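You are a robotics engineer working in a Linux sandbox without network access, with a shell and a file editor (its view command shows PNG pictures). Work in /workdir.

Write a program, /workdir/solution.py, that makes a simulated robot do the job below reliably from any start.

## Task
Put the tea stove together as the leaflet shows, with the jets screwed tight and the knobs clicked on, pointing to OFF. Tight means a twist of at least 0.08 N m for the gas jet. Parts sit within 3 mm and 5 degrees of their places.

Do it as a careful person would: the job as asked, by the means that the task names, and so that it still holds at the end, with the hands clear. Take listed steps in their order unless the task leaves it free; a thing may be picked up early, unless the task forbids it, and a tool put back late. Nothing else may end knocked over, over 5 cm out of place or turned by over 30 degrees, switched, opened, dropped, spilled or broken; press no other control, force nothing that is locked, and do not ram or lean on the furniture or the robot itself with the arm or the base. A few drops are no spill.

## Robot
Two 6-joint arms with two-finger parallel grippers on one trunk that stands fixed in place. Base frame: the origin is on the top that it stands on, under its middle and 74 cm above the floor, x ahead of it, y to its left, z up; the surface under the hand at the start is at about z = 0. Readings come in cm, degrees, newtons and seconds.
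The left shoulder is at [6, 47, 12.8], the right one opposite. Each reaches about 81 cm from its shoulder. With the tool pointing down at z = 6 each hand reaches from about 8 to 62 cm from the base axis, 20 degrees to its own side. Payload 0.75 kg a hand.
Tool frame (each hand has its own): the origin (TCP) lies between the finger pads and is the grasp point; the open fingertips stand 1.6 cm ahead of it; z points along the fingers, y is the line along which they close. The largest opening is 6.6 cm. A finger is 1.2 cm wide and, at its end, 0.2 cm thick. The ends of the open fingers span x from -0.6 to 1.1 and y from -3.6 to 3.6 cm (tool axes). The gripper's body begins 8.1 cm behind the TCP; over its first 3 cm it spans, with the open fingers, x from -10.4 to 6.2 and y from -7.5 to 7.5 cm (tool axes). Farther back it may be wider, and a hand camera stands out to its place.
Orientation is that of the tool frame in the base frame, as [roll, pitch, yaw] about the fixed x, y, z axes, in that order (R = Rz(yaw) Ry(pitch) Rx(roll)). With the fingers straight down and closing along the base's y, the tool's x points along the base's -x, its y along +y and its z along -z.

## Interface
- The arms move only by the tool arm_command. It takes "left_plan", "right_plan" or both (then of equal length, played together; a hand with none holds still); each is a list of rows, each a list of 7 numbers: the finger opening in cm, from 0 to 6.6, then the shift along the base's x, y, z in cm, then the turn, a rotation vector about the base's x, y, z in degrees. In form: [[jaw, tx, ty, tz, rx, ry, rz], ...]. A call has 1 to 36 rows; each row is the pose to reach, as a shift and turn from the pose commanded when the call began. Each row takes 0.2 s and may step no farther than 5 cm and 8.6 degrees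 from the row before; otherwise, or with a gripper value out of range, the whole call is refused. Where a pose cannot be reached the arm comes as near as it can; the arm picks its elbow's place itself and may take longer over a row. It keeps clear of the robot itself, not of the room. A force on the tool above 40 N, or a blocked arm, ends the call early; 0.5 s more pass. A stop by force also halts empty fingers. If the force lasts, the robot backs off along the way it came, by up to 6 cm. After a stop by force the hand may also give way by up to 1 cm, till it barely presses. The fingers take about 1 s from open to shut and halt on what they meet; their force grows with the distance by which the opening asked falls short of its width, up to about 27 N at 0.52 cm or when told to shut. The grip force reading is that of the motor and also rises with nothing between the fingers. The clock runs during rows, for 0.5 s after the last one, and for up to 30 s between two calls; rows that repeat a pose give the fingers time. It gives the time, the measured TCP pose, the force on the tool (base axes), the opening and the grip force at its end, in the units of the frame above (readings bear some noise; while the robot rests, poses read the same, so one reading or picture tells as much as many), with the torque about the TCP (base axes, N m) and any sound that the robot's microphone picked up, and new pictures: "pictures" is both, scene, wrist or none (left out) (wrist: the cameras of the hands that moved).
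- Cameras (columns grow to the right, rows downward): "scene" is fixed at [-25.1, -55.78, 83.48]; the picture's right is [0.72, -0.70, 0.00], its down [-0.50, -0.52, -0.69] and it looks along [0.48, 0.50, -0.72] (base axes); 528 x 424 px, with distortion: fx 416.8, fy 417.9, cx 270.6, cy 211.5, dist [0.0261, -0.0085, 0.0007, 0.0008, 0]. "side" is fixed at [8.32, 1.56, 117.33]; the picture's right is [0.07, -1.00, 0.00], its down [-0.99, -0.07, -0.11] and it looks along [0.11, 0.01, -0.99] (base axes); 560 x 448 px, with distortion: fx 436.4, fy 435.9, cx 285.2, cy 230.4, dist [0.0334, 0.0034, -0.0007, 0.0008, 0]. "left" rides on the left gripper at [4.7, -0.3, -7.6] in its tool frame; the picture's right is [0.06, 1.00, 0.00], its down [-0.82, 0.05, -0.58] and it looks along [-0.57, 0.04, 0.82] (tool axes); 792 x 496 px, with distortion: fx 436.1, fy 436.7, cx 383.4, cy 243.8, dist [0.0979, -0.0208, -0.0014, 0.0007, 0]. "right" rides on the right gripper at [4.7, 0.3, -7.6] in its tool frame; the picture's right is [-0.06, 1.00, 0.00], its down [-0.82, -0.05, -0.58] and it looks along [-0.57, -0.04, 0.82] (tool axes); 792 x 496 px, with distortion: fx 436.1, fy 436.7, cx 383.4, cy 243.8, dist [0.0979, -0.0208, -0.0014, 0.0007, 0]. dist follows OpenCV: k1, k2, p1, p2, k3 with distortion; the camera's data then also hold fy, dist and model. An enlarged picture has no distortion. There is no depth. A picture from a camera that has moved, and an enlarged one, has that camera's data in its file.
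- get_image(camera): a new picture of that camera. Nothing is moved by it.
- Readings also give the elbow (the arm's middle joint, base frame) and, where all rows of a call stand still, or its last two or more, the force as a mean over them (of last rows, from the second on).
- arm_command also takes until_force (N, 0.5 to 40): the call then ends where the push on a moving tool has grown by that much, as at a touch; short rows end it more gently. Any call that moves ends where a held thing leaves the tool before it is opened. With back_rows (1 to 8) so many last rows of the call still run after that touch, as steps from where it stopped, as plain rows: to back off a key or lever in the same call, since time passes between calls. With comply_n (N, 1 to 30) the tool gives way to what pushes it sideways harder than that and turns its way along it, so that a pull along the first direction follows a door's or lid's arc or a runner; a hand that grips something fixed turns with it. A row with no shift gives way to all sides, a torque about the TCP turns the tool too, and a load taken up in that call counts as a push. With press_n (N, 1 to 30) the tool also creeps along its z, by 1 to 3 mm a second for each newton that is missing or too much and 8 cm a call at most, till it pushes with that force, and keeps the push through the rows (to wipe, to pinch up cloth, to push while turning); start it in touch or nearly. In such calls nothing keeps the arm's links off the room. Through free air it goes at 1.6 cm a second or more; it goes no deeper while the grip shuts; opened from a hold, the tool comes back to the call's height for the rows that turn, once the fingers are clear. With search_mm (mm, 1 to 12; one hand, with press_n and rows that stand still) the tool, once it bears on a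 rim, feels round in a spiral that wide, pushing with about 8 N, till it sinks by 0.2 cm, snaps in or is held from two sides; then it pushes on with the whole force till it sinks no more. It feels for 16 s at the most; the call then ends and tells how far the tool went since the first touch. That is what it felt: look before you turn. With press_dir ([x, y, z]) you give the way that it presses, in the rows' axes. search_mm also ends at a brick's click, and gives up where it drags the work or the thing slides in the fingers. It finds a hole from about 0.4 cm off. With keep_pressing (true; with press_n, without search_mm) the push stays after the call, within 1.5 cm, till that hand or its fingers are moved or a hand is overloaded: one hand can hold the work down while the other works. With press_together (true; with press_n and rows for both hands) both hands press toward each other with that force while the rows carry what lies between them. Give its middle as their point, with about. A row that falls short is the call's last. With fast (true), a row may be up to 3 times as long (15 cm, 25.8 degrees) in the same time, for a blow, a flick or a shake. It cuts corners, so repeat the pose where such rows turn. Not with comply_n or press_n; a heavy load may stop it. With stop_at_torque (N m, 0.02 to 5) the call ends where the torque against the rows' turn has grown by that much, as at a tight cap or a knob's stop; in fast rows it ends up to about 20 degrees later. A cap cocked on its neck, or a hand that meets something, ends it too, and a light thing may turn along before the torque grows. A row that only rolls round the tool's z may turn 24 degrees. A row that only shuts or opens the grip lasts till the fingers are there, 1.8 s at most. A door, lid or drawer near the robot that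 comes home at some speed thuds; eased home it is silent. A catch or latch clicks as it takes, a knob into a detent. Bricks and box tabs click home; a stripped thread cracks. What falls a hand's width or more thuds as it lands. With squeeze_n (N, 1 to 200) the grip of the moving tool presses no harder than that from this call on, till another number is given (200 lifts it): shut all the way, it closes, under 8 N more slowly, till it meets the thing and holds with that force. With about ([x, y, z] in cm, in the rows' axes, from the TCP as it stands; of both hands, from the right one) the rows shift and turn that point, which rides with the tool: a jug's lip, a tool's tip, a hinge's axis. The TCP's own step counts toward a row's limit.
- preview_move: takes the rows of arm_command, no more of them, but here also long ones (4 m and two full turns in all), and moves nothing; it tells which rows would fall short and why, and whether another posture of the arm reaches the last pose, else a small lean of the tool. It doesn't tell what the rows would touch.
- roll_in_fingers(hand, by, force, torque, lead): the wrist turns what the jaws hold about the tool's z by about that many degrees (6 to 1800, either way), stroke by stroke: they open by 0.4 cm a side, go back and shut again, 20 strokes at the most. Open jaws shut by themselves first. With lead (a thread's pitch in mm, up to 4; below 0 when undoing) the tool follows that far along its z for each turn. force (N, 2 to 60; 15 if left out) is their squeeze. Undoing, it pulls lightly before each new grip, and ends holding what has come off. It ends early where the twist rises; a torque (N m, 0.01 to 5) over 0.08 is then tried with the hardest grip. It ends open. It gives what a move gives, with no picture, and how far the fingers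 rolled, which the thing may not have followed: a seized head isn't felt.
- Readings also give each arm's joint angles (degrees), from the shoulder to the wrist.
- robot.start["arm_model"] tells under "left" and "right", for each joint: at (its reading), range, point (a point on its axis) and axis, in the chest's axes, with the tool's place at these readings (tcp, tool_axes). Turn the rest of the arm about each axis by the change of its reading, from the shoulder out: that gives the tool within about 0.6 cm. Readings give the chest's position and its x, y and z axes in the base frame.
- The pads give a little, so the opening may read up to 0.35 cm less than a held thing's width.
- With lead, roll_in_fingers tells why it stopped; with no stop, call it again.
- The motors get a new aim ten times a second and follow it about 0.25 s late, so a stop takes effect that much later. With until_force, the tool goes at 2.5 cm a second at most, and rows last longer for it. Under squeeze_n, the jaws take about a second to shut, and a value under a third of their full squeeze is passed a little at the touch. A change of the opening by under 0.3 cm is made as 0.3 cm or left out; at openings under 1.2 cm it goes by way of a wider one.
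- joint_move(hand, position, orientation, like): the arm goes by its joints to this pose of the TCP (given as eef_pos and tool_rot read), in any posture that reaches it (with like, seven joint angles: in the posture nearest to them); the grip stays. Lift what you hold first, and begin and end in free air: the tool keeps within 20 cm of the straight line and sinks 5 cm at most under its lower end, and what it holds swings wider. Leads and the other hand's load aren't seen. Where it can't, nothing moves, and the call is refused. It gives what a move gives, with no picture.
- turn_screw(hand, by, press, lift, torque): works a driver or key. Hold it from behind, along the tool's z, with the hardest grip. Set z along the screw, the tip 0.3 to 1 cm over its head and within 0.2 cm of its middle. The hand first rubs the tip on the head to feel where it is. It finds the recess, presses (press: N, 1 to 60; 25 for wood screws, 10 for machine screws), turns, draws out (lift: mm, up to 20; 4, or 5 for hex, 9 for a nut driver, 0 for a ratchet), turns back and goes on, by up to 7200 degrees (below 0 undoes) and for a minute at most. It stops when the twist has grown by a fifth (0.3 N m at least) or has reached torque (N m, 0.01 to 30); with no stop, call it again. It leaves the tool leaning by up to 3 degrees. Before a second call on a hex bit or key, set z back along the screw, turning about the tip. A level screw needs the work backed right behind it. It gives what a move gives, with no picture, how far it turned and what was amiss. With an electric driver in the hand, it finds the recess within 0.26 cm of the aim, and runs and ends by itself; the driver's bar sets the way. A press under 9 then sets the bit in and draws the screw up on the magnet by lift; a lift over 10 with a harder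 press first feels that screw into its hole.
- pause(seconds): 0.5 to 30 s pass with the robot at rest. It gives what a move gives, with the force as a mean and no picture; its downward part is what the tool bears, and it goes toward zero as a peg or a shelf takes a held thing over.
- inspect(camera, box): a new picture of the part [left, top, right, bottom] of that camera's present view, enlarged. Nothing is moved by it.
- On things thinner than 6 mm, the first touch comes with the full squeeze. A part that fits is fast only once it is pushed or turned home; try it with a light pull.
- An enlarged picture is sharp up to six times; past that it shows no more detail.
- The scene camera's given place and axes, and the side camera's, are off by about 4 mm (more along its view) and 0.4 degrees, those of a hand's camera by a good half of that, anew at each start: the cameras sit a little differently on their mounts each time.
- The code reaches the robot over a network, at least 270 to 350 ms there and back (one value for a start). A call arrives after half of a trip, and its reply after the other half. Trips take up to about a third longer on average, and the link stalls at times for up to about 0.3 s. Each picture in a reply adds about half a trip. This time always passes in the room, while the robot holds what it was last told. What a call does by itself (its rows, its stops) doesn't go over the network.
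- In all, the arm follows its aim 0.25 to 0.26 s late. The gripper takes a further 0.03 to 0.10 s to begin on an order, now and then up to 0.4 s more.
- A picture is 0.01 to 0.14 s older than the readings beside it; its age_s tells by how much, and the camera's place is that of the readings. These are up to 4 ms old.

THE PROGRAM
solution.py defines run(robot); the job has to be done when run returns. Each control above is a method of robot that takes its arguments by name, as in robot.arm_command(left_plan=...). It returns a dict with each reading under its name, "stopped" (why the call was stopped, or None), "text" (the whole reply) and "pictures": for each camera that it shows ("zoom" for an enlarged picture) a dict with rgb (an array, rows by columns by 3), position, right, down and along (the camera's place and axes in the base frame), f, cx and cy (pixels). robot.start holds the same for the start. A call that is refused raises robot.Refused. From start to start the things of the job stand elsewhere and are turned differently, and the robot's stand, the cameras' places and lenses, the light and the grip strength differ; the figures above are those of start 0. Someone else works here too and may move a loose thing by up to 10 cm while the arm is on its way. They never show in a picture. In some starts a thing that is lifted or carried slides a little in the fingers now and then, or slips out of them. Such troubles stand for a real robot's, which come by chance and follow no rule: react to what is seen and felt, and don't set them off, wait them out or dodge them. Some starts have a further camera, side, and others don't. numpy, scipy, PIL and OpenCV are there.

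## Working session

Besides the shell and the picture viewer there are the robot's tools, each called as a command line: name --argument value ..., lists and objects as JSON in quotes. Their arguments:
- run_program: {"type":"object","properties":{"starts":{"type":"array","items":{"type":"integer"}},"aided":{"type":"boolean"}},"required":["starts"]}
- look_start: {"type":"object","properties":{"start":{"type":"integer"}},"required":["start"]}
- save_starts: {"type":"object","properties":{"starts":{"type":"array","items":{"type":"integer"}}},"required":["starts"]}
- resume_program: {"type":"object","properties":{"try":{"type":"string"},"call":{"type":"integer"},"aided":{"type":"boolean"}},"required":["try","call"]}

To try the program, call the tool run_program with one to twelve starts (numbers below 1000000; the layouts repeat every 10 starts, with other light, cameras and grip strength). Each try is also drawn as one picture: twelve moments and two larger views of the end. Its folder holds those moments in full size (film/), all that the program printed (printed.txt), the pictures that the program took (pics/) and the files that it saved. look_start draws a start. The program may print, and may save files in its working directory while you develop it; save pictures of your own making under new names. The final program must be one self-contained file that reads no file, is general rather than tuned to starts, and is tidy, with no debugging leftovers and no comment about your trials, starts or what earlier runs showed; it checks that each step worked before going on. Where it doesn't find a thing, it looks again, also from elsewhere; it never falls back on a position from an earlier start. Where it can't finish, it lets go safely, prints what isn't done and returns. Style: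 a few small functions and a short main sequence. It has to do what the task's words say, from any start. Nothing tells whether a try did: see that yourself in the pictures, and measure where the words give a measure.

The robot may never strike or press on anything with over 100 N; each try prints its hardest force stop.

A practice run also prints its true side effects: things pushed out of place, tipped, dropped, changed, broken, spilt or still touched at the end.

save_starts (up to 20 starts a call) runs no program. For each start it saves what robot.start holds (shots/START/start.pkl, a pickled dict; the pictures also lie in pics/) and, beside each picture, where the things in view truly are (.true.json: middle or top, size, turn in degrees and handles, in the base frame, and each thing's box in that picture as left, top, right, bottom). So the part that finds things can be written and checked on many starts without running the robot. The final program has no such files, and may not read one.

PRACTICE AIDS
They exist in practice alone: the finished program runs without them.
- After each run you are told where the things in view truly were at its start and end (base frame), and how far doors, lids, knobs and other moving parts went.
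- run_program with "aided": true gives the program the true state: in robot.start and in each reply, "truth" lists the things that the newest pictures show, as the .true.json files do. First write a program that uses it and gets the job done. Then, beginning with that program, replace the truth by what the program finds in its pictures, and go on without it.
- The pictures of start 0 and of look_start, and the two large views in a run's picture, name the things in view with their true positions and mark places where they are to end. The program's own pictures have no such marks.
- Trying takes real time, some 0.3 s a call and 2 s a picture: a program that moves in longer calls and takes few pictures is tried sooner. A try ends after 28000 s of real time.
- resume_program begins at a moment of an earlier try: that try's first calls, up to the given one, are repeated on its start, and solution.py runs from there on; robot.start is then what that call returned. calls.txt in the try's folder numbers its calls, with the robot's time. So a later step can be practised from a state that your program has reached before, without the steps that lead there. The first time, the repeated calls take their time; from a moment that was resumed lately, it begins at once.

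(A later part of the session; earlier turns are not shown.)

```bash
cd /workdir; cat src/60_bench.py src/70_skills.py
```

```text
# ---------------------------------------------------------------- the bench

class Bench:
    """The arms, and what is known of the table: the stove, the loose parts and the seated ones."""

    def __init__(self, arms, stove):
        self.arms, self.stove, self.loose, self.seated = arms, stove, [], []

    def note(self, view):
        """Take in the loose parts that a view shows. Of two in one place, the better seen one stays."""
        view = view.without([(STOVE_BODY, self.stove)] + [(part.kind.shape, part.pose) for part in self.seated])
        for new in spot_parts(view, KINDS):
            rivals = [old for old in self.loose if norm(old.middle - new.middle) < 2.2]
            least = .8 if new.middle[0] > self.stove[0, 3] + 19 else .6  # the leaflet shows pictures of parts
            if new.quality > max([least] + [old.quality for old in rivals]) and new.middle[0] < self.stove[0, 3] + 27:
                self.loose = [old for old in self.loose if old not in rivals] + [new]

    def shapes(self, but=None):
        return [(part.kind.shape, part.pose) for part in self.loose + self.seated if part is not but]


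class Room:
    """Tells how far points are from the things on the table, each taken as a set of upright columns."""

    CELL, CORNER = .3, np.array([-20, -80])

    def __init__(self, bench, but=None):
        x, y = np.float32(np.mgrid[:360, :534] * self.CELL + self.CORNER[:, None, None])
        columns = [(0, 0, 6, 5.3), (-1, 0, 99, 3.4)]
        for arm in bench.arms:
            columns += [(*arm.shoulder[:2], 3, 11.5), (*arm.shoulder[:2], 17, 7)]
        for part in bench.loose + bench.seated:
            if part is not but:
                columns += [(*moved(part.pose, (u, v, top))[:2], moved(part.pose, (u, v, top))[2] + radius * np.sin(np.radians(tilt_of(part.pose))), radius)
                            for u, v, top, radius in part.kind.bulk]
        local = abs(moved(inv(bench.stove), np.dstack([x, y, 0 * x])))
        self.levels = {TOP + .1: np.float32(np.maximum(local[..., 0] - 10.2, local[..., 1] - 17.1))}
        for u, v, top, radius in columns:
            level = np.ceil(top * 2 - .3) / 2
            self.levels[level] = np.minimum(self.levels.get(level, 99), np.hypot(x - float(u), y - float(v)) - radius)
        self.middle = bench.stove[1, 3]
        self.leaflet = max([bench.stove[0, 3] + 19] + [part.middle[0] + 2.5 for part in bench.loose
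                                                       if abs(part.middle[1] - self.middle) < 20])

    def clearance(self, frames, points):
        """The least distance to anything, for each pose of a set of points."""
        x, y, z = np.float32(np.moveaxis(frames[:, :3, :3] @ points.T + frames[:, :3, 3:], 1, 0))
        cells = tuple(np.clip((values - start) / self.CELL + .5, 0, last).astype(int)
                      for values, start, last in zip((x, y), self.CORNER, (359, 533)))
        least = np.minimum(70 - abs(y), np.maximum(self.leaflet + .3 * z - x, abs(y - self.middle) - 36))
        for top, distances in self.levels.items():
            least = np.minimum(least, np.maximum(distances[cells], z - top))
        return least.min(axis=1)


def effort(arm, room, tools, opening, lift=3):
    """How awkward it is for an arm to come down to each of these poses."""
    cost = np.full(tools.shape[:-2], np.inf)
    able = (abs(tools[..., 2, 1]) < .12) & (tools[..., 2, 2] < -.62)
    low, above, high = (arm.strain(raised(tools[able], height)) for height in (0, lift, 3 * lift))
    cost[able] = np.maximum(low, above) + np.minimum(high, 6) / 2
    able = np.isfinite(cost)
    fingertips, body = (room.clearance(tools[able], points) for points in hand_points(opening))
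    cost[able] += (4 * (1 - tools[able][:, 2, 2] ** 2) + 15 * np.exp(-3 * fingertips)
                   + np.where(body > .2, 80 * np.exp(-1.6 * body), np.inf))
    return cost


def free_places(room, kind):
    """Poses on the table in which a part could be set down for a new grip."""
    spots = np.array([flat(x, y) for x in range(13, 54, 4) for y in range(-44, 45, 4)])
    rests = [flat(0, 0, 0, yaw) for yaw in range(0, 360 // kind.turns, 45)]
    if kind is JET:
        rests += [lying(0, 0, yaw) for yaw in range(0, 360, 45)]
    places = (spots[:, None] @ rests).reshape(-1, 4, 4)
    return places[room.clearance(places, np.vstack([kind.points[::5], (0, 0, 0)])) > 1.8]


def plan(bench, part, seat):
    """The first move on the easiest way of a part to its seat: the arm, its grasp, and where the part goes."""
    kind, room = part.kind, Room(bench, part)
    places = np.array([part.pose, seat, *free_places(room, kind)])
    holds = kind.spins @ np.array(kind.seating + kind.carrying)[:, None]
    costs = np.array([[effort(arm, room, places[:, None] @ hold, kind.opening(hold[0])) for hold in holds]
                      for arm in bench.arms]).swapaxes(1, 2)
    costs[:, 1] = [seat_effort(arm, room, kind, seat, holds) for arm in bench.arms]
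    costs[:, 1, len(kind.seating):] = np.inf
    best = costs.min(axis=3)
    to_go = np.where(np.arange(len(places)) == 1, 0, np.inf)
    for _ in range(3):
        onward = (best + to_go[:, None]).min(axis=1)
        to_go[2:] = np.minimum(to_go, (best + onward[:, None]).min(axis=(0, 2)) + 5)[2:]
    total = best[:, :1] + best + to_go[:, None] + .03 * norm(places[:, :3, 3] - part.middle, axis=1)[:, None]
    arm, place, grasp = np.unravel_index(total.argmin(), total.shape)
    if not np.isfinite(total.min()):
        raise Trouble(f"the {kind.name} is out of reach")
    return bench.arms[arm], holds[grasp, costs[arm, 0, grasp].argmin()], seat if place == 1 else places[place]


def seat_effort(arm, room, kind, seat, holds):
    """The effort of each hold for putting a part into its seat, where only the fingers come close to things."""
    if kind is PAN:
        return np.maximum(*(effort(arm, room, seat @ flat(-back, 0) @ holds, kind.opening()) for back in (1, kind.entry + 1)))
    return effort(arm, room, raised(seat @ holds, 1), kind.opening(), 2)


def travel(bench, arm, goal, but=None):
    """Rise as far as needed, go across, if need be by way of the middle of the arm's range, and come down."""
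    for other in bench.arms:
        if other is not arm and apart(other.tool, other.rest) > 5 and goal is not arm.rest:
            travel(bench, other, other.rest)
    room, points = Room(bench, but), np.vstack(hand_points(max(arm.jaw, arm.opening)))
    if arm.held:
        points = np.vstack([points, moved(arm.held.pose, arm.held.kind.points[::5])])
    start, end = arm.polar(arm.tool), arm.polar(goal)
    inward = [np.r_[np.clip(values[0] * -arm.side, -10, 60) * -arm.side, np.clip(values[1], 30, 42), values[2:]]
              for values in (start, end)]
    options = []
    for stops in ([start, end], [start, *inward, end]):
        for height in np.arange(min(start[2], end[2]), 36, 1.5):
            lifted = [np.r_[stop[:2], max(stop[2], height), stop[3:]] for stop in stops]
            options.append((height + 3 * len(stops), lifted))
    best, path = np.inf, None
    for cost, stops in sorted(options, key=lambda option: option[0]):
        if cost < best:
            tools = np.array([tool for a, b in zip(stops, stops[1:]) for tool in arm.arc(a, b)])
            cost += 25 * max(0, 2.2 - room.clearance(tools, points).min()) + 40 * np.isinf(arm.strain(tools)).mean() ** .3
            if cost < best:
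                best, path = cost, tools
    if path[0, 2, 3] > arm.tool[2, 3] + 1:
        arm.line(raised(arm.tool, path[0, 2, 3] - arm.tool[2, 3]))
    arm.follow(path)
    arm.line(goal)


def look_at(bench, target, distance, arm=None):
    """Look at a point from the easiest place at that distance, and note the parts in sight."""
    arm = arm or min(bench.arms, key=lambda arm: norm(arm.shoulder - target))
    room = Room(bench)
    tools = np.array([arm.aimed(target, yaw, lean, distance) for yaw in range(-120, 121, 20) for lean in range(-45, 31, 15)])
    sight = moved(arm.mount, np.linspace((0, 0, 0), np.array([0, -.22, 1]) * (distance - 3.5), 20))
    cost = (effort(arm, room, tools, 6.6, 0) + 6 * np.exp(-room.clearance(tools, sight))
            + 6 * (1 + (tools @ arm.mount)[:, 2, 2]) + 9 * np.exp(-room.clearance(tools, hand_points(6.6)[0]) / 2))
    arm.jaw = 6.6
    travel(bench, arm, tools[cost.argmin()])
    view = arm.look()
    bench.note(view)
    return view


def survey(bench):
    """Look all over the table."""
    for arm in bench.arms:
        for x, y in ((24, 52), (42, 52), (52, 32), (52, 10), (34, 30), (15, 27), (17, 5)):
            look_at(bench, np.array([x, y * arm.side, 0.]), 34, arm)


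# ---------------------------------------------------------------- handling parts

TWIST = .11  # N m, for the jets


def locate(bench, kind, seat):
    """The loose part of a kind that is nearest to a seat, as seen just now."""
    for attempt in range(5):
        known = [part for part in bench.loose if part.kind is kind]
        if not known:
            survey(bench)
            continue
        old = min(known, key=lambda part: abs(part.middle[1] - 3 * seat[1, 3] + 2 * bench.stove[1, 3]) - 60 * part.quality)
        old.quality = 0
        for distance in (20 + 1.5 * kind.bulk[0][3], 36):
            look_at(bench, old.middle, distance)
            fresh = [part for part in bench.loose if part.kind is kind and part not in known]
            if fresh:
                break
        bench.loose = [part for part in bench.loose if part is not old]
        if fresh and distance < 36:
            return min(fresh, key=lambda part: norm(part.middle - old.middle))
    raise Trouble(f"no {kind.name} was found")


def pick(bench, arm, part, grasp):
    """Take a part from where it rests."""
    kind = part.kind
    arm.jaw = kind.opening(grasp)
    travel(bench, arm, raised(part.pose @ grasp, 3.2))
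    view = arm.look()
    guess = slid(view, kind.shape, part.pose, 45)[1]
    fit = fit_resting(view, kind, guess, (14, 9, 5, 3, 2))
    NOTE("pick", view, [(kind.shape, fit.pose)], fit, gap(part.pose, fit.pose))
    if fit.quality < .55:
        raise Trouble(f"the {kind.name} is not where it was")
    part.pose = fit.pose
    goal = part.pose @ grasp
    arm.settle(raised(goal, 2.2))
    if arm.advance(goal) > .4:
        raise Trouble(f"the fingers met something on the way to the {kind.name}")
    arm.grip(0)
    NOTE("gripped", arm.opening, gap(arm.tool, goal))
    if not -.5 < arm.opening - kind.span(grasp) < .25:
        raise Trouble(f"the fingers missed the {kind.name}")
    bench.loose.remove(part)
    arm.held = Part(kind, inv(arm.tool) @ part.pose)
    arm.line(raised(arm.tool, 2), .5)


def measure_held(arm, view):
    """Find how the held part sits in the fingers."""
    shape, pads = arm.held.kind.shape, arm.tool @ pose((.3, 0, 1))
    guess = arm.tool @ arm.held.pose
    fit = Fit(view, shape, guess, (.4, .2, .4, 2, 5, 4), (14, 9, 5, 3, 2), pads)
    if fit.quality < .7:
        guesses = [slid(view, shape, pads @ pose(turn=(0, turn, 0)) @ inv(pads) @ guess, 60)[1] for turn in range(-24, 25, 8)]
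        fit = max([fit] + [Fit(view, shape, guess, (.6, .2, .6, 2, 8, 5), (20, 14, 9, 5, 3, 2), pads) for guess in guesses],
                  key=lambda fit: fit.quality)
    NOTE("held", view, [(shape, fit.pose)], fit, gap(arm.held.pose, inv(arm.tool) @ fit.pose))
    if fit.quality > .45:
        arm.held.pose = inv(arm.tool) @ fit.pose


def seat_in_view(bench, arm, view, seat, hiding):
    """Where a seat lies, as the stove shows in this view."""
    view = view.without(hiding + [(part.kind.shape, part.pose) for part in bench.seated], 6)
    fit = sight_stove(arm, view, bench.stove, .8)
    NOTE("stove", view, [(STOVE, fit.pose)], fit, gap(seat, fit.pose @ inv(bench.stove) @ seat))
    return fit.pose @ inv(bench.stove) @ seat if fit.quality > .5 else seat


def release(arm, way=DOWN):
    arm.grip(min(arm.opening + 1.5, 6.6))
    arm.held = None
    arm.line(shifted(arm.tool, -3.5 * way), .6)


def set_down(bench, arm, place):
    """Put the held part on the table."""
    kind = arm.held.kind
    tools = place @ kind.spins @ inv(arm.held.pose)
    place = place @ kind.spins[effort(arm, Room(bench), tools, arm.opening + 1.5).argmin()]
    travel(bench, arm, raised(place @ inv(arm.held.pose), 3))
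    measure_held(arm, arm.look())
    goal = place @ inv(arm.held.pose)
    arm.settle(raised(goal, 1.5))
    left = arm.advance(goal, force=4, engaged=.3, beyond=.5)
    NOTE("set down", left)
    bench.loose.append(Part(kind, arm.tool @ arm.held.pose))
    release(arm)
    return bench.loose[-1]


def insert(bench, arm, seat):
    """Steer the held part into its seat and let go of it there."""
    kind = arm.held.kind
    way = seat[:3, 0] if kind is PAN else DOWN
    seat = seat @ kind.spins[seat_effort(arm, Room(bench), kind, seat, kind.spins @ inv(arm.held.pose)).argmin()]
    start = kind.entry + .9
    travel(bench, arm, raised(shifted(seat, -way * start), 3) @ inv(arm.held.pose))
    for above in (1.2, 0):
        view = arm.look()
        measure_held(arm, view)
        goal = seat_in_view(bench, arm, view, seat, [(kind.shape, arm.tool @ arm.held.pose)]) @ inv(arm.held.pose)
        arm.settle(raised(shifted(goal, -way * start), above))
    left = arm.advance(goal, way, kind.push, kind.entry - .15, 1)
    NOTE("inserted", left, gap(arm.tool, goal))
    part = Part(kind, arm.tool @ arm.held.pose)
    if kind is JET:
        screw_in(arm)
    release(arm)
    return part


def screw_in(arm):
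    """Turn the jet in strokes of the wrist, until it resists at once in a fresh grip."""
    start, total = arm.tool, 0
    for _ in range(10):
        turned, stopped = arm.roll(-155, 12, stop_at_torque=TWIST)
        total += turned
        NOTE("stroke", turned, stopped, arm.tool[:3, 3], arm.reply[arm.name + "_wrist_torque"])
        if stopped and turned < 40:
            return
        arm.grip(2.8)
        arm.roll(min(155, arm.joints[5] + (90 if stopped else 360)), 22)
        arm.settle(raised(start @ flat(0, 0, 0, heading((inv(start) @ arm.tool)[:, 0])), -min(total / 5000, .2)), .1)
        arm.grip(0)
    raise Trouble("the gas jet does not get tight")


def is_seated(bench, arm, part, seat):
    """Look whether a part that was just let go sits in its seat."""
    kind = part.kind
    arm.jaw = 6.6
    arm.line(raised(arm.tool, 2))
    view = arm.look()
    fit = Fit(view, kind.shape, part.pose, (.4, .4, .4, 4, 4, 6), (14, 9, 5, 3, 2))
    off = inv(seat_in_view(bench, arm, view, seat, [(kind.shape, fit.pose)])) @ fit.pose
    NOTE("check", view, [(kind.shape, fit.pose)], fit, np.r_[off[:3, 3], turn_of(off)])
    return True


def install(bench, kind, seat):
    """Bring a part of a kind into its seat."""
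    part = None
    for _ in range(6):
        part = part or locate(bench, kind, seat)
        arm, grasp, place = plan(bench, part, seat)
        NOTE("plan", kind.name, arm.name, part.middle, arm.polar(part.pose @ grasp), "seat" if place is seat else place[:3, 3])
        pick(bench, arm, part, grasp)
        if place is not seat:
            part = set_down(bench, arm, place)
        elif is_seated(bench, arm, insert(bench, arm, seat), seat):
            bench.seated.append(Part(kind, seat))
            return
    raise Trouble(f"the {kind.name} did not go into its seat")


def steps(stove):
    """The leaflet's steps, as kinds of part and their seats."""
    for kinds, spots, height, yaw in ((JET, BURNERS, PLATE, 0), (CUP, BURNERS, PLATE, 0), (CROWNS, BURNERS, 7.72, 0),
                                      (CAPS, BURNERS, 9.12, 0), (SUPPORT, BURNERS, TOP, 45), (KNOB, SPINDLES, TOP, 0)):
        for size, spot in spots.items():
            yield kinds[size] if isinstance(kinds, dict) else kinds, stove @ flat(*spot, height, yaw)
    yield PAN, stove @ flat(-10, 0, .3)


def get_ready(robot):
    """Find the stove, calibrate both arms on it, and find the parts."""
    arms = [Arm(robot, name) for name in ("left", "right")]
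    for arm in arms:
        arm.swing(raised(arm.tool, max(0, 24 - arm.tool[2, 3])))
        arm.swing(arm.rest)
    views = [View(robot.get_image(camera=name)["pictures"][name]) for name in ("side", "scene") if name in robot.start["pictures"]]
    fit = max(map(find_stove, views), key=lambda fit: fit.quality)
    bench = Bench(arms, flat(*fit.pose[:2, 3], 0, heading(fit.pose[:, 0])))
    for arm in arms:
        calibrate(arm, bench.stove)
        travel(bench, arm, arm.rest)
    survey(bench)
    return bench
```

```bash
cd /workdir; cat src/30_vision.py src/50_calib.py
```

```text
# ---------------------------------------------------------------- pictures

class View:
    """A picture with its camera, and a mask of what is hidden behind other things."""

    def __init__(self, picture, camera=None):
        self.rgb = cv2.GaussianBlur(picture["rgb"].astype(np.float32), (0, 0), .8)
        self.camera = given_camera(picture) if camera is None else camera
        self.focal = np.array([picture["f"], picture.get("fy", picture["f"])])
        self.centre = np.array([picture["cx"], picture["cy"]])
        self.lens = picture.get("dist", np.zeros(5))
        self.hidden = np.zeros(self.rgb.shape[:2], np.uint8)
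        self.fields = {}

    def rays(self, points):
        local = moved(inv(self.camera), points)
        return local[..., :2] / np.maximum(local[..., 2:], .5)

    def pixels(self, points):
        x, y = np.moveaxis(self.rays(points), -1, 0)
        k1, k2, p1, p2, _ = self.lens
        r2 = np.minimum(x * x + y * y, 2)
        gain = 1 + r2 * (k1 + k2 * r2)
        bend = np.stack([2 * p1 * x * y + p2 * (r2 + 2 * x * x), p1 * (r2 + 2 * y * y) + 2 * p2 * x * y], -1)
        return (np.stack([x * gain, y * gain], -1) + np.clip(bend, -.02, .02)) * self.focal + self.centre

    def covered(self, pixels, mask):
        """Which pixels lie in the mask or outside the picture."""
        u, v = np.moveaxis(np.rint(pixels).astype(int), -1, 0)
        rows, columns = mask.shape
        outside = (u < 3) | (v < 3) | (u > columns - 4) | (v > rows - 4)
        return outside | (mask[np.clip(v, 0, rows - 1), np.clip(u, 0, columns - 1)] > 0)

    def outline(self, points, spacing):
        """Evenly spaced points round the outline of a convex piece, and the outline's direction."""
        rays = self.rays(points).astype(np.float32)
        order = cv2.convexHull(rays, returnPoints=False)[:, 0]
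        after = np.roll(order, -1)
        lengths = norm(rays[after] - rays[order], axis=1) * self.focal[0] + 1e-9
        ends = np.cumsum(lengths)
        count = int(np.clip(ends[-1] / spacing, 10, 500))
        marks = (np.arange(count) + .5) / count * ends[-1]
        k = np.searchsorted(ends, marks)
        sides = points[after[k]] - points[order[k]]
        return points[after[k]] - sides * ((ends[k] - marks) / lengths[k])[:, None], sides

    def paint(self, mask, points, margin=0):
        rays = self.rays(points).astype(np.float32)
        hull = points[cv2.convexHull(rays, returnPoints=False)[:, 0]]
        dense = np.linspace(hull, np.roll(hull, -1, 0), 1 if len(points) > 30 else 12, False, axis=1)
        polygon = np.rint(np.clip(self.pixels(dense.reshape(-1, 3)), -2e4, 2e4)).astype(np.int32)
        cv2.fillPoly(mask, [polygon], 1)
        if margin:
            cv2.polylines(mask, [polygon], True, 1, 2 * margin)

    def without(self, things, margin=4):
        """A copy of the view in which these (shape, pose) pairs hide what lies behind them."""
        view = copy.copy(self)
        view.hidden, view.fields = self.hidden.copy(), {}
        for shape, frame in things:
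            for points, _, solid in shape:
                if solid and moved(inv(self.camera) @ frame, points)[:, 2].max() > 1:
                    view.paint(view.hidden, moved(frame, points), margin)
        return view

    def edge_points(self, shape, frame, spacing=6):
        """Where a shape's edges should show: points, pixels, outward normals, contrasts, and the share in sight."""
        body = np.zeros_like(self.hidden)
        found = []
        for points, contrast, solid in shape:
            points = moved(frame, points)
            if solid:
                self.paint(body, points)
            rim, sides = self.outline(points, spacing)
            found.append(np.c_[rim, sides, np.tile([*CONTRASTS[contrast], solid], (len(rim), 1))])
        rim, sides, contrasts, solid = np.split(np.vstack(found), [3, 6, 9], axis=1)
        pixels = self.pixels(rim)
        along = self.pixels(rim + 1e-3 * sides) - pixels
        normals = along[:, ::-1] * (1, -1) / (norm(along, axis=1, keepdims=True) + 1e-12)
        inner = (solid[:, 0] > 0) & ~self.covered(pixels + 2.5 * normals, 1 - body)
        keep = ~inner & ~self.covered(pixels, self.hidden) & (moved(inv(self.camera), rim)[:, 2] > 1)
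        return rim[keep], pixels[keep], normals[keep], contrasts[keep], keep.sum() / max(1, (~inner).sum())

    def sample(self, pixels):
        return cv2.remap(self.rgb, pixels.astype(np.float32), None, cv2.INTER_LINEAR,
                         borderMode=cv2.BORDER_REPLICATE)

    def nearest_edges(self, pixels, normals, contrasts, reach):
        """For each edge point, the best fitting edge along its normal, and a weight for it."""
        steps = np.arange(-reach - 1.5, reach + 1.6, .5)
        lines = pixels[:, None] + normals[:, None] * steps[:, None]
        sideways = 1.5 * normals[:, None, ::-1] * (1, -1)
        profile = (self.sample(lines - sideways) + self.sample(lines) + self.sample(lines + sideways)) / 3
        drop = profile[:, :-4] - profile[:, 4:]
        strength = np.where(contrasts.any(axis=1)[:, None], np.einsum("nsc,nc->ns", drop, contrasts),
                            norm(drop, axis=2) / 1.7)
        before, here, after, steps = strength[:, :-2], strength[:, 1:-1], strength[:, 2:], steps[3:-3]
        score = ((here >= before) & (here > after)) * np.sqrt(np.maximum(here, 0)) * np.exp(-.5 * (steps / reach) ** 2)
        best = np.arange(len(pixels)), score.argmax(axis=1)
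        curve = np.minimum((before - 2 * here + after)[best], -1e-6)
        offsets = steps[best[1]] + .25 * np.clip((before - after)[best] / curve, -1, 1)
        return pixels + normals * offsets[:, None], np.clip((here[best] - 2) / 5, 0, 1) * (score[best] > 0)

    def slopes(self, contrast, reach):
        """The directions in which a contrast grows, as near unit vectors at edges, with a border of reach."""
        if (contrast, reach) not in self.fields:
            blur = np.clip(reach / 25, 1.2, 2.5)
            smooth = cv2.GaussianBlur(self.rgb @ np.float32(contrast if any(contrast) else CONTRASTS["light"]), (0, 0), blur)
            field = np.dstack([cv2.Scharr(smooth, -1, 1, 0), cv2.Scharr(smooth, -1, 0, 1)]) / 32
            field[cv2.dilate(self.hidden, np.ones((7, 7))) > 0] = 0
            field /= norm(field, axis=2, keepdims=True) + 3 / blur
            self.fields[contrast, reach] = np.pad(field, ((reach, reach), (reach, reach), (0, 0)))
        return self.fields[contrast, reach]

    def on_level(self, points, height):
        """Where the rays from the camera through these points meet a level plane."""
        eye = self.camera[:3, 3]
        return eye + (points - eye) * (height - eye[2]) / (points[..., 2:] - eye[2])

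    def from_above(self, middle, reach, cell):
        """The square of a level plane round middle, redrawn as a view from far above."""
        steps = np.arange(-reach, reach + cell / 2, cell)
        grid = np.dstack([*np.meshgrid(steps, -steps), np.zeros((len(steps),) * 2)]) + middle
        pixels = self.pixels(grid)
        picture = {"rgb": self.sample(pixels), "f": 1e3 / cell, "cx": reach / cell, "cy": reach / cell}
        view = View(picture, pose(np.add(middle, (0, 0, 1e3)), (180, 0, 0)))
        view.hidden[self.covered(pixels, self.hidden) | ((grid - self.camera[:3, 3]) @ self.camera[:3, 2] < 1)] = 1
        return view, grid


def given_camera(picture):
    axes = np.array([picture["right"], picture["down"], picture["along"]]).T
    return pose(picture["position"], Rotation.from_matrix(axes).as_rotvec(degrees=True))


class Fit:
    """The pose near a guess at which a shape's outline lies on the edges in a view.

    spread says how far it may shift and turn, in the axes of pivot (by default its own);
    reaches say how far to look for edges, in pixels, round by round.
    share tells how much of the outline is in sight, count how many points that makes, quality
    how much of that lies on edges; weight is the inverse covariance.
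    """

    def __init__(self, view, shape, guess, spread, reaches=(12, 8, 5, 3, 2), pivot=None):
        pivot = guess if pivot is None else pivot
        prior = np.diag(1 / np.maximum(spread, 1e-4) ** 2)
        self.pose, self.quality, self.closeness, self.count, self.weight = guess, 0.0, 0.0, 0, prior
        change = np.zeros(6)

        def placed(values):
            return pivot @ pose(values[:3], values[3:]) @ inv(pivot) @ guess

        def misses(values):
            return ((view.pixels(moved(placed(values), rim)) - edges) * normals).sum(axis=1)

        for reach in reaches:
            rim, pixels, normals, contrasts, self.share = view.edge_points(shape, self.pose)
            if len(rim) < 6:
                self.quality, self.closeness, self.count = 0.0, 0.0, 0
                return
            rim = moved(inv(self.pose), rim)
            edges, trust = view.nearest_edges(pixels, normals, contrasts, reach)
            miss = misses(change)
            slope = np.array([misses(change + 1e-3 * axis) - miss for axis in np.eye(6)]).T * 1e3
            for scale in np.maximum(np.array([.7, .4, .3, .2, .2]) * reach, .8):
                weights = trust / (1 + (miss / scale) ** 2) ** 2 / scale ** 2
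                self.weight = slope.T @ (slope * weights[:, None]) + prior
                step = -np.linalg.solve(self.weight, slope.T @ (weights * miss) + prior @ change)
                change, miss = change + step, miss + slope @ step
            self.pose, self.count = placed(change), len(miss)
            self.quality = float(np.mean(trust * (abs(miss) < 1.5)))
            self.closeness = float(np.mean(trust / (1 + miss ** 2)))


def slid(view, shape, guess, reach):
    """How well the guess can be laid on the edges by a shift of up to reach pixels, and the pose then."""
    _, pixels, normals, contrasts, _ = view.edge_points(shape, guess, 5 if reach < 30 else 9)
    size = 2 * reach + 1
    score = np.zeros((size, size), np.float32)
    for contrast in np.unique(contrasts, axis=0):
        field = view.slopes(tuple(contrast), reach)
        these = (contrasts == contrast).all(axis=1)
        for (u, v), normal in zip(np.rint(pixels[these]).astype(int), normals[these].astype(np.float32)):
            match = -field[v:v + size, u:u + size] @ normal
            match = np.maximum(match, 0) if contrast.any() else abs(match)
            score += match * match * match
    if not score.any():
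        return 0, guess
    down, right = np.array(np.unravel_index(score.argmax(), score.shape)) - reach
    depth = (guess[:3, 3] - view.camera[:3, 3]) @ view.camera[:3, 2]
    shift = view.camera[:3, :2] @ (np.array([right, down]) / view.focal * depth)
    return score.max() / (len(pixels) + 5), shifted(guess, shift)


def find_stove(view):
    """The best fit of the stove in a view."""
    above, _ = view.from_above((38, 0, TOP + .3), 45, .25)
    fits = []
    for yaw in sorted(range(-24, 25, 4), key=abs):
        guess = slid(above, STOVE, flat(38, 0, 0, yaw), 100)[1]
        fits.append(Fit(view, STOVE, guess, (2, 2, .5, .4, .4, 4), (6, 4, 3, 2, 2)))
        if fits[-1].quality > .7:
            break
    return max(fits, key=lambda fit: fit.quality * min(fit.count, 100))


def cue_maps(above):
    """For a view of the table from above: how red, brassy, dark and rich in edges each spot is."""
    seen = above.hidden == 0
    red, green, blue = np.moveaxis(above.rgb + 10, 2, 0)
    bright = (red + green + blue) / 3
    coarse = np.where(seen, bright, np.percentile(bright[seen], 60))[::4, ::4]
    table = cv2.resize(cv2.medianBlur(np.clip(coarse, 0, 255).astype(np.uint8), 21), bright.shape).astype(np.float32)
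    redness, yellowness = (red - green) / (red + green), (green - blue) / (green + blue)
    maps = {"red": (redness - np.median(redness[seen]) - .1 - np.maximum(yellowness - .25, 0)) / .15,
            "brass": (yellowness - np.median(yellowness[seen]) - .1) / .15,
            "dark": (.65 - bright / table) / .2,
            "edges": (abs(cv2.Laplacian(np.log(bright), -1)) - .005) / .03}
    maps = {name: np.clip(values, 0, 1).astype(np.float32) for name, values in maps.items()}
    maps["dark"] *= 1 - np.maximum(maps["red"], maps["brass"])
    return maps


def ring_mean(values, seen, inner, outer, cell):
    """The mean of a map over the seen part of a ring round each cell, and the share that is seen."""
    n = int(outer / cell) + 1
    radius = np.hypot(*np.mgrid[-n:n + 1, -n:n + 1]) * cell
    kernel = ((radius >= inner) & (radius <= outer)).astype(np.float32)
    share = cv2.filter2D(seen.astype(np.float32), -1, kernel / kernel.sum())
    return cv2.filter2D(values * seen, -1, kernel / kernel.sum()) / np.maximum(share, 1e-3), share


def fit_resting(view, kind, guess, reaches=(8, 5, 3, 2)):
    """Fit a part that rests on a level surface."""
    return Fit(view, kind.shape, guess, (1, 1, .15, .3, .3, 10), reaches, flat(*moved(guess, (0, 0, 1))))


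def reversed_jet(frame):
    return frame @ pose((0, 0, 2.3), (180, 0, 0))


def fit_spotted(view, kind, x, y):
    """Fit a part on the table, near the place where its cue showed, however it is turned."""
    if kind is JET:
        guesses = [lying(x, y, yaw) for yaw in range(0, 180, 15)] + [flat(x, y)]
    elif kind is PAN:
        guesses = [flat(x, y, 0, yaw) @ flat(1.5, 0) for yaw in range(0, 360, 6)]
    else:
        guesses = [flat(x, y, 0, yaw) for yaw in range(0, 360 // kind.turns, 6 if kind is SUPPORT else 15)]
    reach = int(view.focal[0] / norm(view.camera[:3, 3] - (x, y, 0)) * .8) + 1
    ranked = sorted((slid(view, kind.shape, guess, reach) for guess in guesses), key=lambda pair: -pair[0])
    guesses = [guess for _, guess in ranked[:3]]
    if kind is JET:
        guesses += [reversed_jet(guess) for guess in guesses]
    return max((fit_resting(view, kind, guess, (5, 3, 2, 2)) for guess in guesses), key=lambda fit: fit.closeness)


def spot_parts(view, kinds):
    """The parts that rest on the table in plain sight."""
    ahead = view.camera[:3, 3] + 20 * view.camera[:3, 2]
    above, grid = view.from_above((*ahead[:2], 1.2), 34, .2)
    if (above.hidden == 0).sum() < 500:
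        return []
    maps, found = cue_maps(above), []
    for kind in kinds:
        name, *rings, height = kind.cue
        seen = above.without([(part.kind.shape, part.pose) for part in found if part.quality > .85]).hidden == 0
        inside, share = ring_mean(maps[name], seen, *rings[:2], .2)
        score = (inside - ring_mean(maps[name], seen, *rings[2:], .2)[0]) * (share > .55)
        for _ in range(4):
            peak = np.unravel_index(score.argmax(), score.shape)
            if score[peak] < .25:
                break
            score[norm(grid - grid[peak], axis=2) < 2.2] = 0
            fit = fit_spotted(view, kind, *view.on_level(grid[peak], height)[:2])
            if fit.quality > .66 and fit.share > .6 and abs(lowest(kind.shape, fit.pose)) < .5:
                found.append(Part(kind, fit.pose, fit.quality * fit.share ** .5))
    return found


def sight_stove(arm, view, stove, doubt):
    """Fit the stove in a hand's view; doubt is how many degrees the hand may be off."""
    spread = np.array([.3] * 3 + [1] * 3) * doubt
    if doubt < 1:
        return Fit(view, STOVE, stove, spread, (12, 8, 5, 3, 2), arm.tool)
    fits = []
    for turn in (0, 3, -3, 6, -6):
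        guess = slid(view, STOVE, shifted(stove, np.r_[0, 0, 0, 0, 0, turn]), 70)[1]
        fits.append(Fit(view, STOVE, guess, spread, (20, 14, 9, 6, 4, 3, 2), arm.tool))
        if fits[-1].quality > .8:
            break
    return max(fits, key=lambda fit: fit.quality)


def calibrate(arm, stove):
    """Learn the arm's errors from views of the stove in many postures."""
    for side, yaw, lean, distance in ((3, 0, 0, 33), (3, 70, 0, 28), (3, 0, 35, 42), (7, -70, 0, 28), (7, -50, 25, 24),
                                      (7, 0, -15, 25), (7, 50, 25, 24), (9, 0, 0, 18)):
        goal = arm.aimed(moved(stove, (0, side * arm.side, TOP)), yaw, lean, distance)
        inward = (arm.shoulder - goal[:3, 3]) * (1, 1, 0)
        drawn = [shifted(goal, inward * share) for share in np.arange(0, .4, .03)]
        arm.swing(drawn[np.isfinite(arm.strain(np.array(drawn))).argmax()])
        fit = sight_stove(arm, arm.look(), stove, 5 if len(arm.sightings) < 3 else 1.5)
        if fit.quality > .65 and fit.count > 100:
            arm.learn(stove, fit)
    if len(arm.sightings) < 5:
        raise Trouble(f"the {arm.name} hand cannot see the stove well enough")
```

```bash
cd /workdir; cat dev/hooks1.py; cat states.sh; ls runs; cat runs/020_start1/notes.txt | cut -c1-220; nproc; free -g
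```

```text
import pickle, glob, os, time
np.set_printoptions(precision=2, suppress=True, linewidth=220)
NOTES = [0]; STEPLOG = []; NOW = [0]
def draw(view, items):
    im = np.clip(view.rgb[:, :, ::-1], 0, 255).astype(np.uint8).copy()
    for c in cv2.findContours(view.hidden, cv2.RETR_LIST, cv2.CHAIN_APPROX_SIMPLE)[0]:
        cv2.polylines(im, [c], True, (255, 200, 0), 1)
    for shape, frame in items:
        rim, px, n, con, _ = view.edge_points(shape, frame)
        if not len(rim): continue
        e, w = view.nearest_edges(px, n, con, 2)
        for p, ee, ww in zip(px, e, w):
            cv2.circle(im, (int(p[0] * 16), int(p[1] * 16)), 20, (0, 255, 0) if ww > .4 and norm(ee - p) < 1.5 else (255, 0, 255), -1, cv2.LINE_AA, 4)
    return im
def NOTE(tag, *args):
    out = []
    if args and isinstance(args[0], View):
        NOTES[0] += 1
        cv2.imwrite('n%03d_%s.jpg' % (NOTES[0], tag.replace(' ', '_')), draw(args[0], args[1])); out.append('#%d' % NOTES[0]); args = args[2:]
    for a in args:
        out.append('q%.2f n%d s%.2f' % (a.quality, a.count, getattr(a, 'share', 0)) if isinstance(a, Fit) else '%.2f' % a if isinstance(a, float) else str(a))
    print('%6.1f' % NOW[0], tag, *out, file=LOGFILE, flush=True)
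LOGFILE = open('notes.txt', 'w')
_read = Arm.read
def read(self, reply):
    _read(self, reply); NOW[0] = reply['time_s']
    extra = {k: v for k, v in reply.items() if k not in ('text', 'pictures', 'truth', 'arm_model') and not k.startswith(('left', 'right', 'chest', 'time')) and v is not None}
    if extra: NOTE('reply', extra)
    STEPLOG.append(dict(t=reply['time_s'], arm=self.name, tool=self.tool, force=self.force, opening=self.opening, joints=self.joints, aim=getattr(self, 'aim', None), camera=self.camera, errors=self.errors,
                        pics={k: {q: v for q, v in p.items() if q != 'rgb'} for k, p in reply['pictures'].items()}, truth=reply.get('truth') if reply['pictures'] else None, text=reply['text']))
Arm.read = read
_advance = Arm.advance
def advance(self, goal, *a, **k):
    n = len(STEPLOG); left = _advance(self, goal, *a, **k)
    way = a[0] if a else DOWN
    NOTE('  adv', ' '.join('%.2f:%.0f' % (gap(s['tool'], goal)[:3] @ way, -s['force'] @ way) for s in STEPLOG[n:]))
    return left
Arm.advance = advance
_note = Bench.note
def note(self, view):
    before = list(self.loose); t = time.process_time(); _note(self, view)
    new = [p for p in self.loose if p not in before]
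    NOTE('seen', view, [(p.kind.shape, p.pose) for p in new], '%.1fs' % (time.process_time() - t), '; '.join('%s %.1f,%.1f,%.1f q%.2f' % (p.kind.name, *p.middle, p.quality) for p in new))
Bench.note = note
def save_state(bench, k):
    arms = [{a: v for a, v in arm.__dict__.items() if a not in ('robot', 'reply', 'held')} for arm in bench.arms]
    parts = lambda ps: [(p.kind.name, p.pose, p.quality) for p in ps]
    pickle.dump(dict(arms=arms, stove=bench.stove, loose=parts(bench.loose), seated=parts(bench.seated), k=k, t=NOW[0]), open('state_%.1f.pkl' % NOW[0], 'wb'))
    NOTE('STATE', k)
def load_state(robot, path):
    D = pickle.load(open(path, 'rb')); arms = []
    for d in D['arms']:
        arm = Arm.__new__(Arm); arm.__dict__.update(d); arm.robot = robot; arm.held = None
        if robot is not None: arm.read(robot.start)
        arms.append(arm)
    bench = Bench(arms, D['stove']); kinds = {k.name: k for k in KINDS}
    bench.loose, bench.seated = ([Part(kinds[n], p, q) for n, p, q in D[w]] for w in ('loose', 'seated'))
    bench.loose = [p for p in bench.loose if p.quality > .6]
    return bench, D['k']
def run(robot):
    t0 = time.time()
    try:
        if robot.start['time_s'] > 1:
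            bench, first = load_state(robot, max(glob.glob('/workdir/runs/*/state_%.1f.pkl' % robot.start['time_s']), key=os.path.getmtime))
        else:
            bench, first = get_ready(robot), 0
        for k, (kind, seat) in list(enumerate(steps(bench.stove)))[first:LAST]:
            save_state(bench, k)
            install(bench, kind, seat)
        save_state(bench, LAST)
        for arm in bench.arms: travel(bench, arm, arm.rest)
    except Trouble as e:
        print('TROUBLE', e); NOTE('TROUBLE', e)
    finally:
        print('real %.0fs, cpu %.0fs, sim %.0fs, calls %d' % (time.time() - t0, time.process_time(), NOW[0], len(STEPLOG)))
        pickle.dump(STEPLOG, open('steps.pkl', 'wb'))
#!/bin/bash
# list the checkpoints of a run with their call numbers
grep STATE runs/$1*/notes.txt | while read t s k; do echo "state $k t=$t call $(grep " $t s" runs/$1*/calls.txt | tail -1 | cut -d' ' -f1)"; done
002_start0
003_start1
004_start0
005_start0
006_start3
007_start3
008_start0
009_start0
010_start0
011_start0
012_start1
013_start1
014_start1
015_start1
016_start1
017_start1
018_start1
019_start1
020_start1
021_start1
021_start4
022_start1
022_start4
 259.9 STATE 0
 273.8 seen #1 1.4s gas jet 23.9,13.3,0.6 q1.00
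 273.8 plan gas jet left [23.9  13.33  0.64] [-62.14  38.42   1.82 -15.78  -0.01  -0.     0.  ] [11.85 16.    0.8 ]
 281.4 pick #2 q1.00 n42 s1.00 [ 0.01 -0.05  0.01  0.   -0.06  0.19]
 294.9   adv 1.82:5 1.45:4 1.09:4 0.70:4 0.44:4 0.32:4 0.14:0 -0.11:3
 296.7 gripped 2.22 [ 0.09 -0.11  0.15  0.26 -0.28  0.05]
 302.8 held #3 q1.00 n29 s0.55 [-0.07  0.01  0.07  0.56 -0.07  0.59]
 314.3   adv 1.09:4 0.84:4 0.65:4 0.48:5 0.28:4 0.10:4 -0.08:5 -0.19:4 -0.23:10 -0.23:10
 314.3 set down -0.23
 317.9 plan gas jet left [13.04 16.    0.57] [ -75.71   32.      1.65 -104.98   -0.01  -48.14    0.  ] [13. 16.  0.]
 330.1 pick #4 q1.00 n40 s0.85 [-0.21 -0.09  0.17 -0.01  0.05  0.7 ]
 338.4   adv 1.76:4 1.36:2 0.97:3 0.61:3 0.35:4 0.20:4 -0.04:2
 340.2 gripped 1.48 [ 0.07 -0.06  0.01  0.39 -0.32 -0.12]
 350.9 held #5 q0.80 n19 s0.45 [-0.02 -0.09  0.07  0.41  1.86  3.79]
 366.4   adv 1.27:4 0.93:3 0.70:3 0.47:4 0.32:3 0.10:2 -0.01:3 -0.10:3 -0.17:6 -0.18:10 -0.18:4
 366.4 set down -0.18
 370.0 plan gas jet left [13.03 15.74  0.99] [-77.34  32.1    2.36   1.82  -0.42   0.1   -0.  ] seat
 383.9 pick #6 q0.91 n35 s1.00 [-0.04 -0.1  -0.01 -0.02  0.08 -2.34]
 393.2   adv 1.79:3 1.49:4 1.05:4 0.69:4 0.47:5 0.27:6 0.16:4 -0.07:2
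 395.0 gripped 1.48 [-0.   -0.01  0.07 -0.06  0.06  0.02]
 404.6 held #7 q1.00 n19 s0.40 [ 0.04  0.05 -0.13  0.76  0.89 -0.22]
 404.6 stove #8 q0.89 n182 s0.15 [ 0.    0.05  0.   -0.11  0.14  0.02]
 408.3 held #9 q0.94 n18 s0.38 [-0.01  0.    0.01  0.1  -0.    0.33]
 408.3 stove #10 q0.95 n185 s0.14 [ 0.06 -0.    0.01  0.37  0.57  0.32]
 419.6   adv 1.10:4 1.04:-1 0.78:4 0.63:2 0.68:-0 0.18:2 0.17:7 0.17:5
 419.6 inserted 0.17 [-0.   -0.02 -0.17  0.1  -0.35  0.17]
 423.2 stroke 156.35 False [42.01 13.38  8.01] [-0.18, -0.1, 0.03]
 442.4 stroke 309.35 False [42.1  13.39  7.77] [-0.21, -0.05, 0.07]
 460.4 stroke 309.93 False [42.11 13.4   8.26] [-0.37, -0.12, 0.1]
 476.5 stroke 309.61 False [42.19 13.32  7.95] [0.04, 0.26, 0.13]
 489.4 reply {'stopped': 'stopped in row 6 (left hand): the torque grew by the amount asked; the commanded pose is now the measured one', 'stopped in row 6 (left hand)': 'the torque grew by the amount asked; the commande
 489.4 stroke 45.09 True [41.9  13.14  7.62] [0.11, 0.15, -0.11]
 499.4 reply {'stopped': 'stopped in row 3 (left hand): the torque grew by the amount asked; the commanded pose is now the measured one', 'stopped in row 3 (left hand)': 'the torque grew by the amount asked; the commande
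 499.4 stroke 9.86 True [42.08 13.18  7.62] [0.1, 0.22, -0.03]
 505.6 stove #11 q0.95 n265 s0.09 [-0.06 -0.03  0.02 -0.05  0.08 -0.23]
 505.6 check #12 q0.93 n29 s1.00 [-0.1   0.28 -0.25  7.06 -0.57 44.82]
 505.6 STATE 1
 522.2 seen #13 1.6s gas jet 54.7,-15.7,0.7 q1.00
 522.2 plan gas jet right [ 54.67 -15.73   0.68] [ 32.89  57.28   1.74 163.64   0.01  15.     0.  ] [ 53.   -38.85   0.8 ]
 536.4 pick #14 q0.95 n42 s1.00 [-0.09  0.   -0.1   0.04  0.01  0.53]
 549.9   adv 1.67:5 1.14:5 0.64:4 0.34:1 0.32:2 -0.02:5
 551.6 gripped 2.22 [ 0.04  0.05  0.02  0.23 -0.14 -0.13]
 572.5 held #15 q1.00 n28 s0.52 [-0.06  0.01  0.01 -0.93  0.95 -0.58]
 585.7   adv 1.12:5 0.89:5 0.60:4 0.48:5 0.32:4 0.20:4 -0.01:4 -0.17:4 -0.22:8 -0.24:10 -0.23:7
 585.7 set down -0.24
 589.3 plan gas jet right [ 52.95 -39.99   0.57] [  7.48  47.35   1.66  82.52   0.07 -47.76  -0.03] [ 49. -44.   0.]
 600.8 pick #16 q0.91 n47 s1.00 [-0.07  0.13  0.16  0.04  0.   -0.88]
 610.1   adv 1.92:4 1.57:3 1.14:4 0.78:3 0.58:4 0.28:3 0.16:3 -0.03:4
 611.7 gripped 1.44 [-0.15 -0.02  0.06 -0.2   0.27  0.18]
 628.3 held #17 q1.00 n19 s0.44 [-0.05 -0.17  0.01  0.24 -0.27 -1.14]
 640.6   adv 1.18:4 0.94:4 0.70:4 0.53:4 0.38:3 0.24:4 0.06:4 -0.12:5 -0.13:6 -0.14:8 -0.13:4
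 640.6 set down -0.14
 644.2 plan gas jet right [ 49.03 -43.95   1.02] [ 4.05 43.11  2.42 -4.38 -0.25 -4.32  0.01] seat
 654.8 pick #18 q1.00 n37 s1.00 [ 0.04 -0.01 -0.02 -0.05  0.05 -1.7 ]
 663.1   adv 1.88:4 1.45:5 1.08:5 0.74:4 0.36:2 0.34:1 0.02:1
 664.7 gripped 1.44 [-0.03  0.04 -0.    0.15  0.19 -0.36]
 674.1 held #19 q1.00 n18 s0.38 [ 0.   -0.04 -0.06 -0.32  0.71 -0.07]
 674.1 stove #20 q0.97 n195 s0.16 [ 0.01  0.    0.03 -0.01 -0.05  0.06]
 678.7 held #21 q0.95 n19 s0.40 [-0.    0.    0.01 -0.28  0.38  0.45]
 678.7 stove #22 q0.99 n162 s0.12 [ 0.02  0.02  0.01  0.02 -0.02  0.05]
 692.2   adv 0.96:3 0.87:2 0.56:4 0.52:3 0.38:4 0.36:1 0.23:7 0.23:-3
 692.2 inserted 0.23 [-0.01  0.01 -0.23  0.26 -0.25 -0.09]
 693.4 reply {'stopped': 'stopped in row 3 (right hand): the torque grew by the amount asked; the commanded pose is now the measured one', 'stopped in row 3 (right hand)': 'the torque grew by the amount asked; the comman
 693.4 stroke 6.11 True [42.06 -3.56  8.27] [-0.22, 0.2, 0.0]
 700.0 stove #23 q1.00 n296 s0.25 [ 0.01 -0.02  0.01 -0.01  0.02 -0.01]
 700.0 check #24 q0.83 n30 s1.00 [   0.28    0.25   -0.09    8.3     6.8  -177.66]
 700.0 STATE 2
 714.7 seen #25 1.3s mixer cup 20.3,29.9,1.6 q0.92
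 714.7 plan mixer cup left [20.27 29.94  1.58] [-50.16  22.54   2.86  -4.46   0.02   0.     0.  ] seat
 720.9 pick #26 q0.92 n201 s1.00 [-0.01  0.01  0.01  0.1   0.05 -1.2 ]
 729.1   adv 1.86:4 1.43:5 1.12:5 0.76:4 0.46:5 0.25:5 0.05:4
 730.9 gripped 4.59 [ 0.13 -0.01  0.04  0.07 -0.54 -0.16]
 740.7 held #27 q0.90 n205 s0.81 [-0.01 -0.05 -0.01  0.09  0.06  0.22]
 740.7 stove #28 q0.95 n153 s0.12 [ 0.05 -0.02  0.02  0.3   0.56  0.33]
 746.3 held #29 q0.93 n205 s0.81 [-0.    0.   -0.   -0.07 -0.04 -0.04]
 746.3 stove #30 q0.95 n166 s0.13 [ 0.01  0.05 -0.   -0.02  0.16  0.06]
 757.6   adv 1.14:1 0.51:1 0.25:-0 0.17:4 0.06:4 0.05:7 0.02:11 0.03:0
 757.6 inserted 0.02 [-0.02 -0.05 -0.03 -0.13  0.23 -0.17]
 763.6 stove #31 q1.00 n234 s0.20 [ 0.01  0.07  0.   -0.1   0.08 -0.03]
 763.6 check #32 q0.96 n178 s1.00 [ 0.05  0.06  0.03  0.01 -0.34 15.63]
 763.6 STATE 3
 775.0 seen #33 1.6s mixer cup 34.7,-46.8,1.3 q0.92
 775.0 plan mixer cup right [ 34.69 -46.84   1.35] [  0.35  28.81   2.73  10.01  -0.   -11.99   0.  ] seat
 782.0 pick #34 q0.91 n206 s1.00 [-0.02  0.01  0.2   0.13  0.1  -0.35]
 791.3   adv 1.92:6 1.44:5 1.03:6 0.71:5 0.56:5 0.39:6 0.09:5 -0.02:5
 792.9 gripped 4.51 [ 0.    0.04  0.06  0.07 -0.04 -0.26]
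 806.0 held #35 q0.99 n200 s0.81 [ 0.   -0.04 -0.04  0.23  0.03  0.86]
 806.0 stove #36 q1.00 n105 s0.08 [ 0.02  0.01  0.01  0.02  0.03 -0.04]
 811.8 held #37 q0.98 n199 s0.81 [-0.   -0.    0.    0.1  -0.03  0.4 ]
 811.8 stove #38 q1.00 n103 s0.07 [ 0.02 -0.    0.02 -0.03  0.01 -0.03]
 824.1   adv 0.80:-0 0.64:2 0.63:0 0.33:1 0.25:2 0.11:2 0.05:7 0.04:7 0.04:8 0.05:3
 824.1 inserted 0.04 [ 0.08 -0.02 -0.05  0.11  0.16  0.46]
 830.4 stove #39 q1.00 n191 s0.15 [-0.02 -0.01  0.03 -0.09 -0.03 -0.07]
 830.4 check #40 q0.96 n144 s0.78 [ 0.02  0.06  0.02 -0.06 -0.29 45.03]
 830.4 STATE 4
 837.3 seen #41 1.6s large flame crown 16.8,-31.2,0.9 q0.85; gas knob 19.8,-14.5,1.2 q1.00
 837.3 plan large flame crown right [ 16.83 -31.17   0.87] [55.69 19.48  2.1   4.65 -0.02  0.04 -0.  ] [ 13. -12.   0.]
 843.8 pick #42 q0.77 n161 s1.00 [-0.03 -0.01  0.07  0.02  0.27  0.64]
 853.1   adv 1.81:5 1.36:6 0.94:6 0.63:6 0.52:6 0.33:4 0.12:5 -0.05:5
 854.7 gripped 5.62 [ 0.07  0.04  0.07 -0.   -0.35  0.04]
 863.1 held #43 q0.73 n166 s0.82 [-0.05  0.05  0.03  0.05 -0.4   0.72]
 877.3   adv 1.03:2 0.78:0 0.59:0 0.51:2 0.12:2 -0.04:2 -0.09:8 -0.09:4
 877.3 set down -0.09
 881.0 plan large flame crown left [ 12.87 -12.22   0.91] [-83.35  59.7    2.24   8.56   0.73 -12.59  -0.08] seat
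 902.5 pick #44 q0.77 n139 s0.86 [ 0.15 -0.2   0.05  0.35  0.12 -1.62]
 910.8   adv 2.05:3 0.22:1 0.01:-0
 912.4 gripped 5.66 [ 0.02  0.11 -0.01 -0.49 -0.5  -0.37]
 917.0 reply {'stopped': 'stopped in row 1 (left hand): the held thing left the tool; the commanded pose is now the measured one', 'stopped in row 1 (left hand)': 'the held thing left the tool; the commanded pose is now 
 917.0 TROUBLE the left arm stopped: stopped in row 1 (left hand): the held thing left the tool; the commanded pose is now the measured one
2
               total        used        free      shared  buff/cache   available
Mem:               3           0           3           0           0           3
Swap:              0           0           0
```

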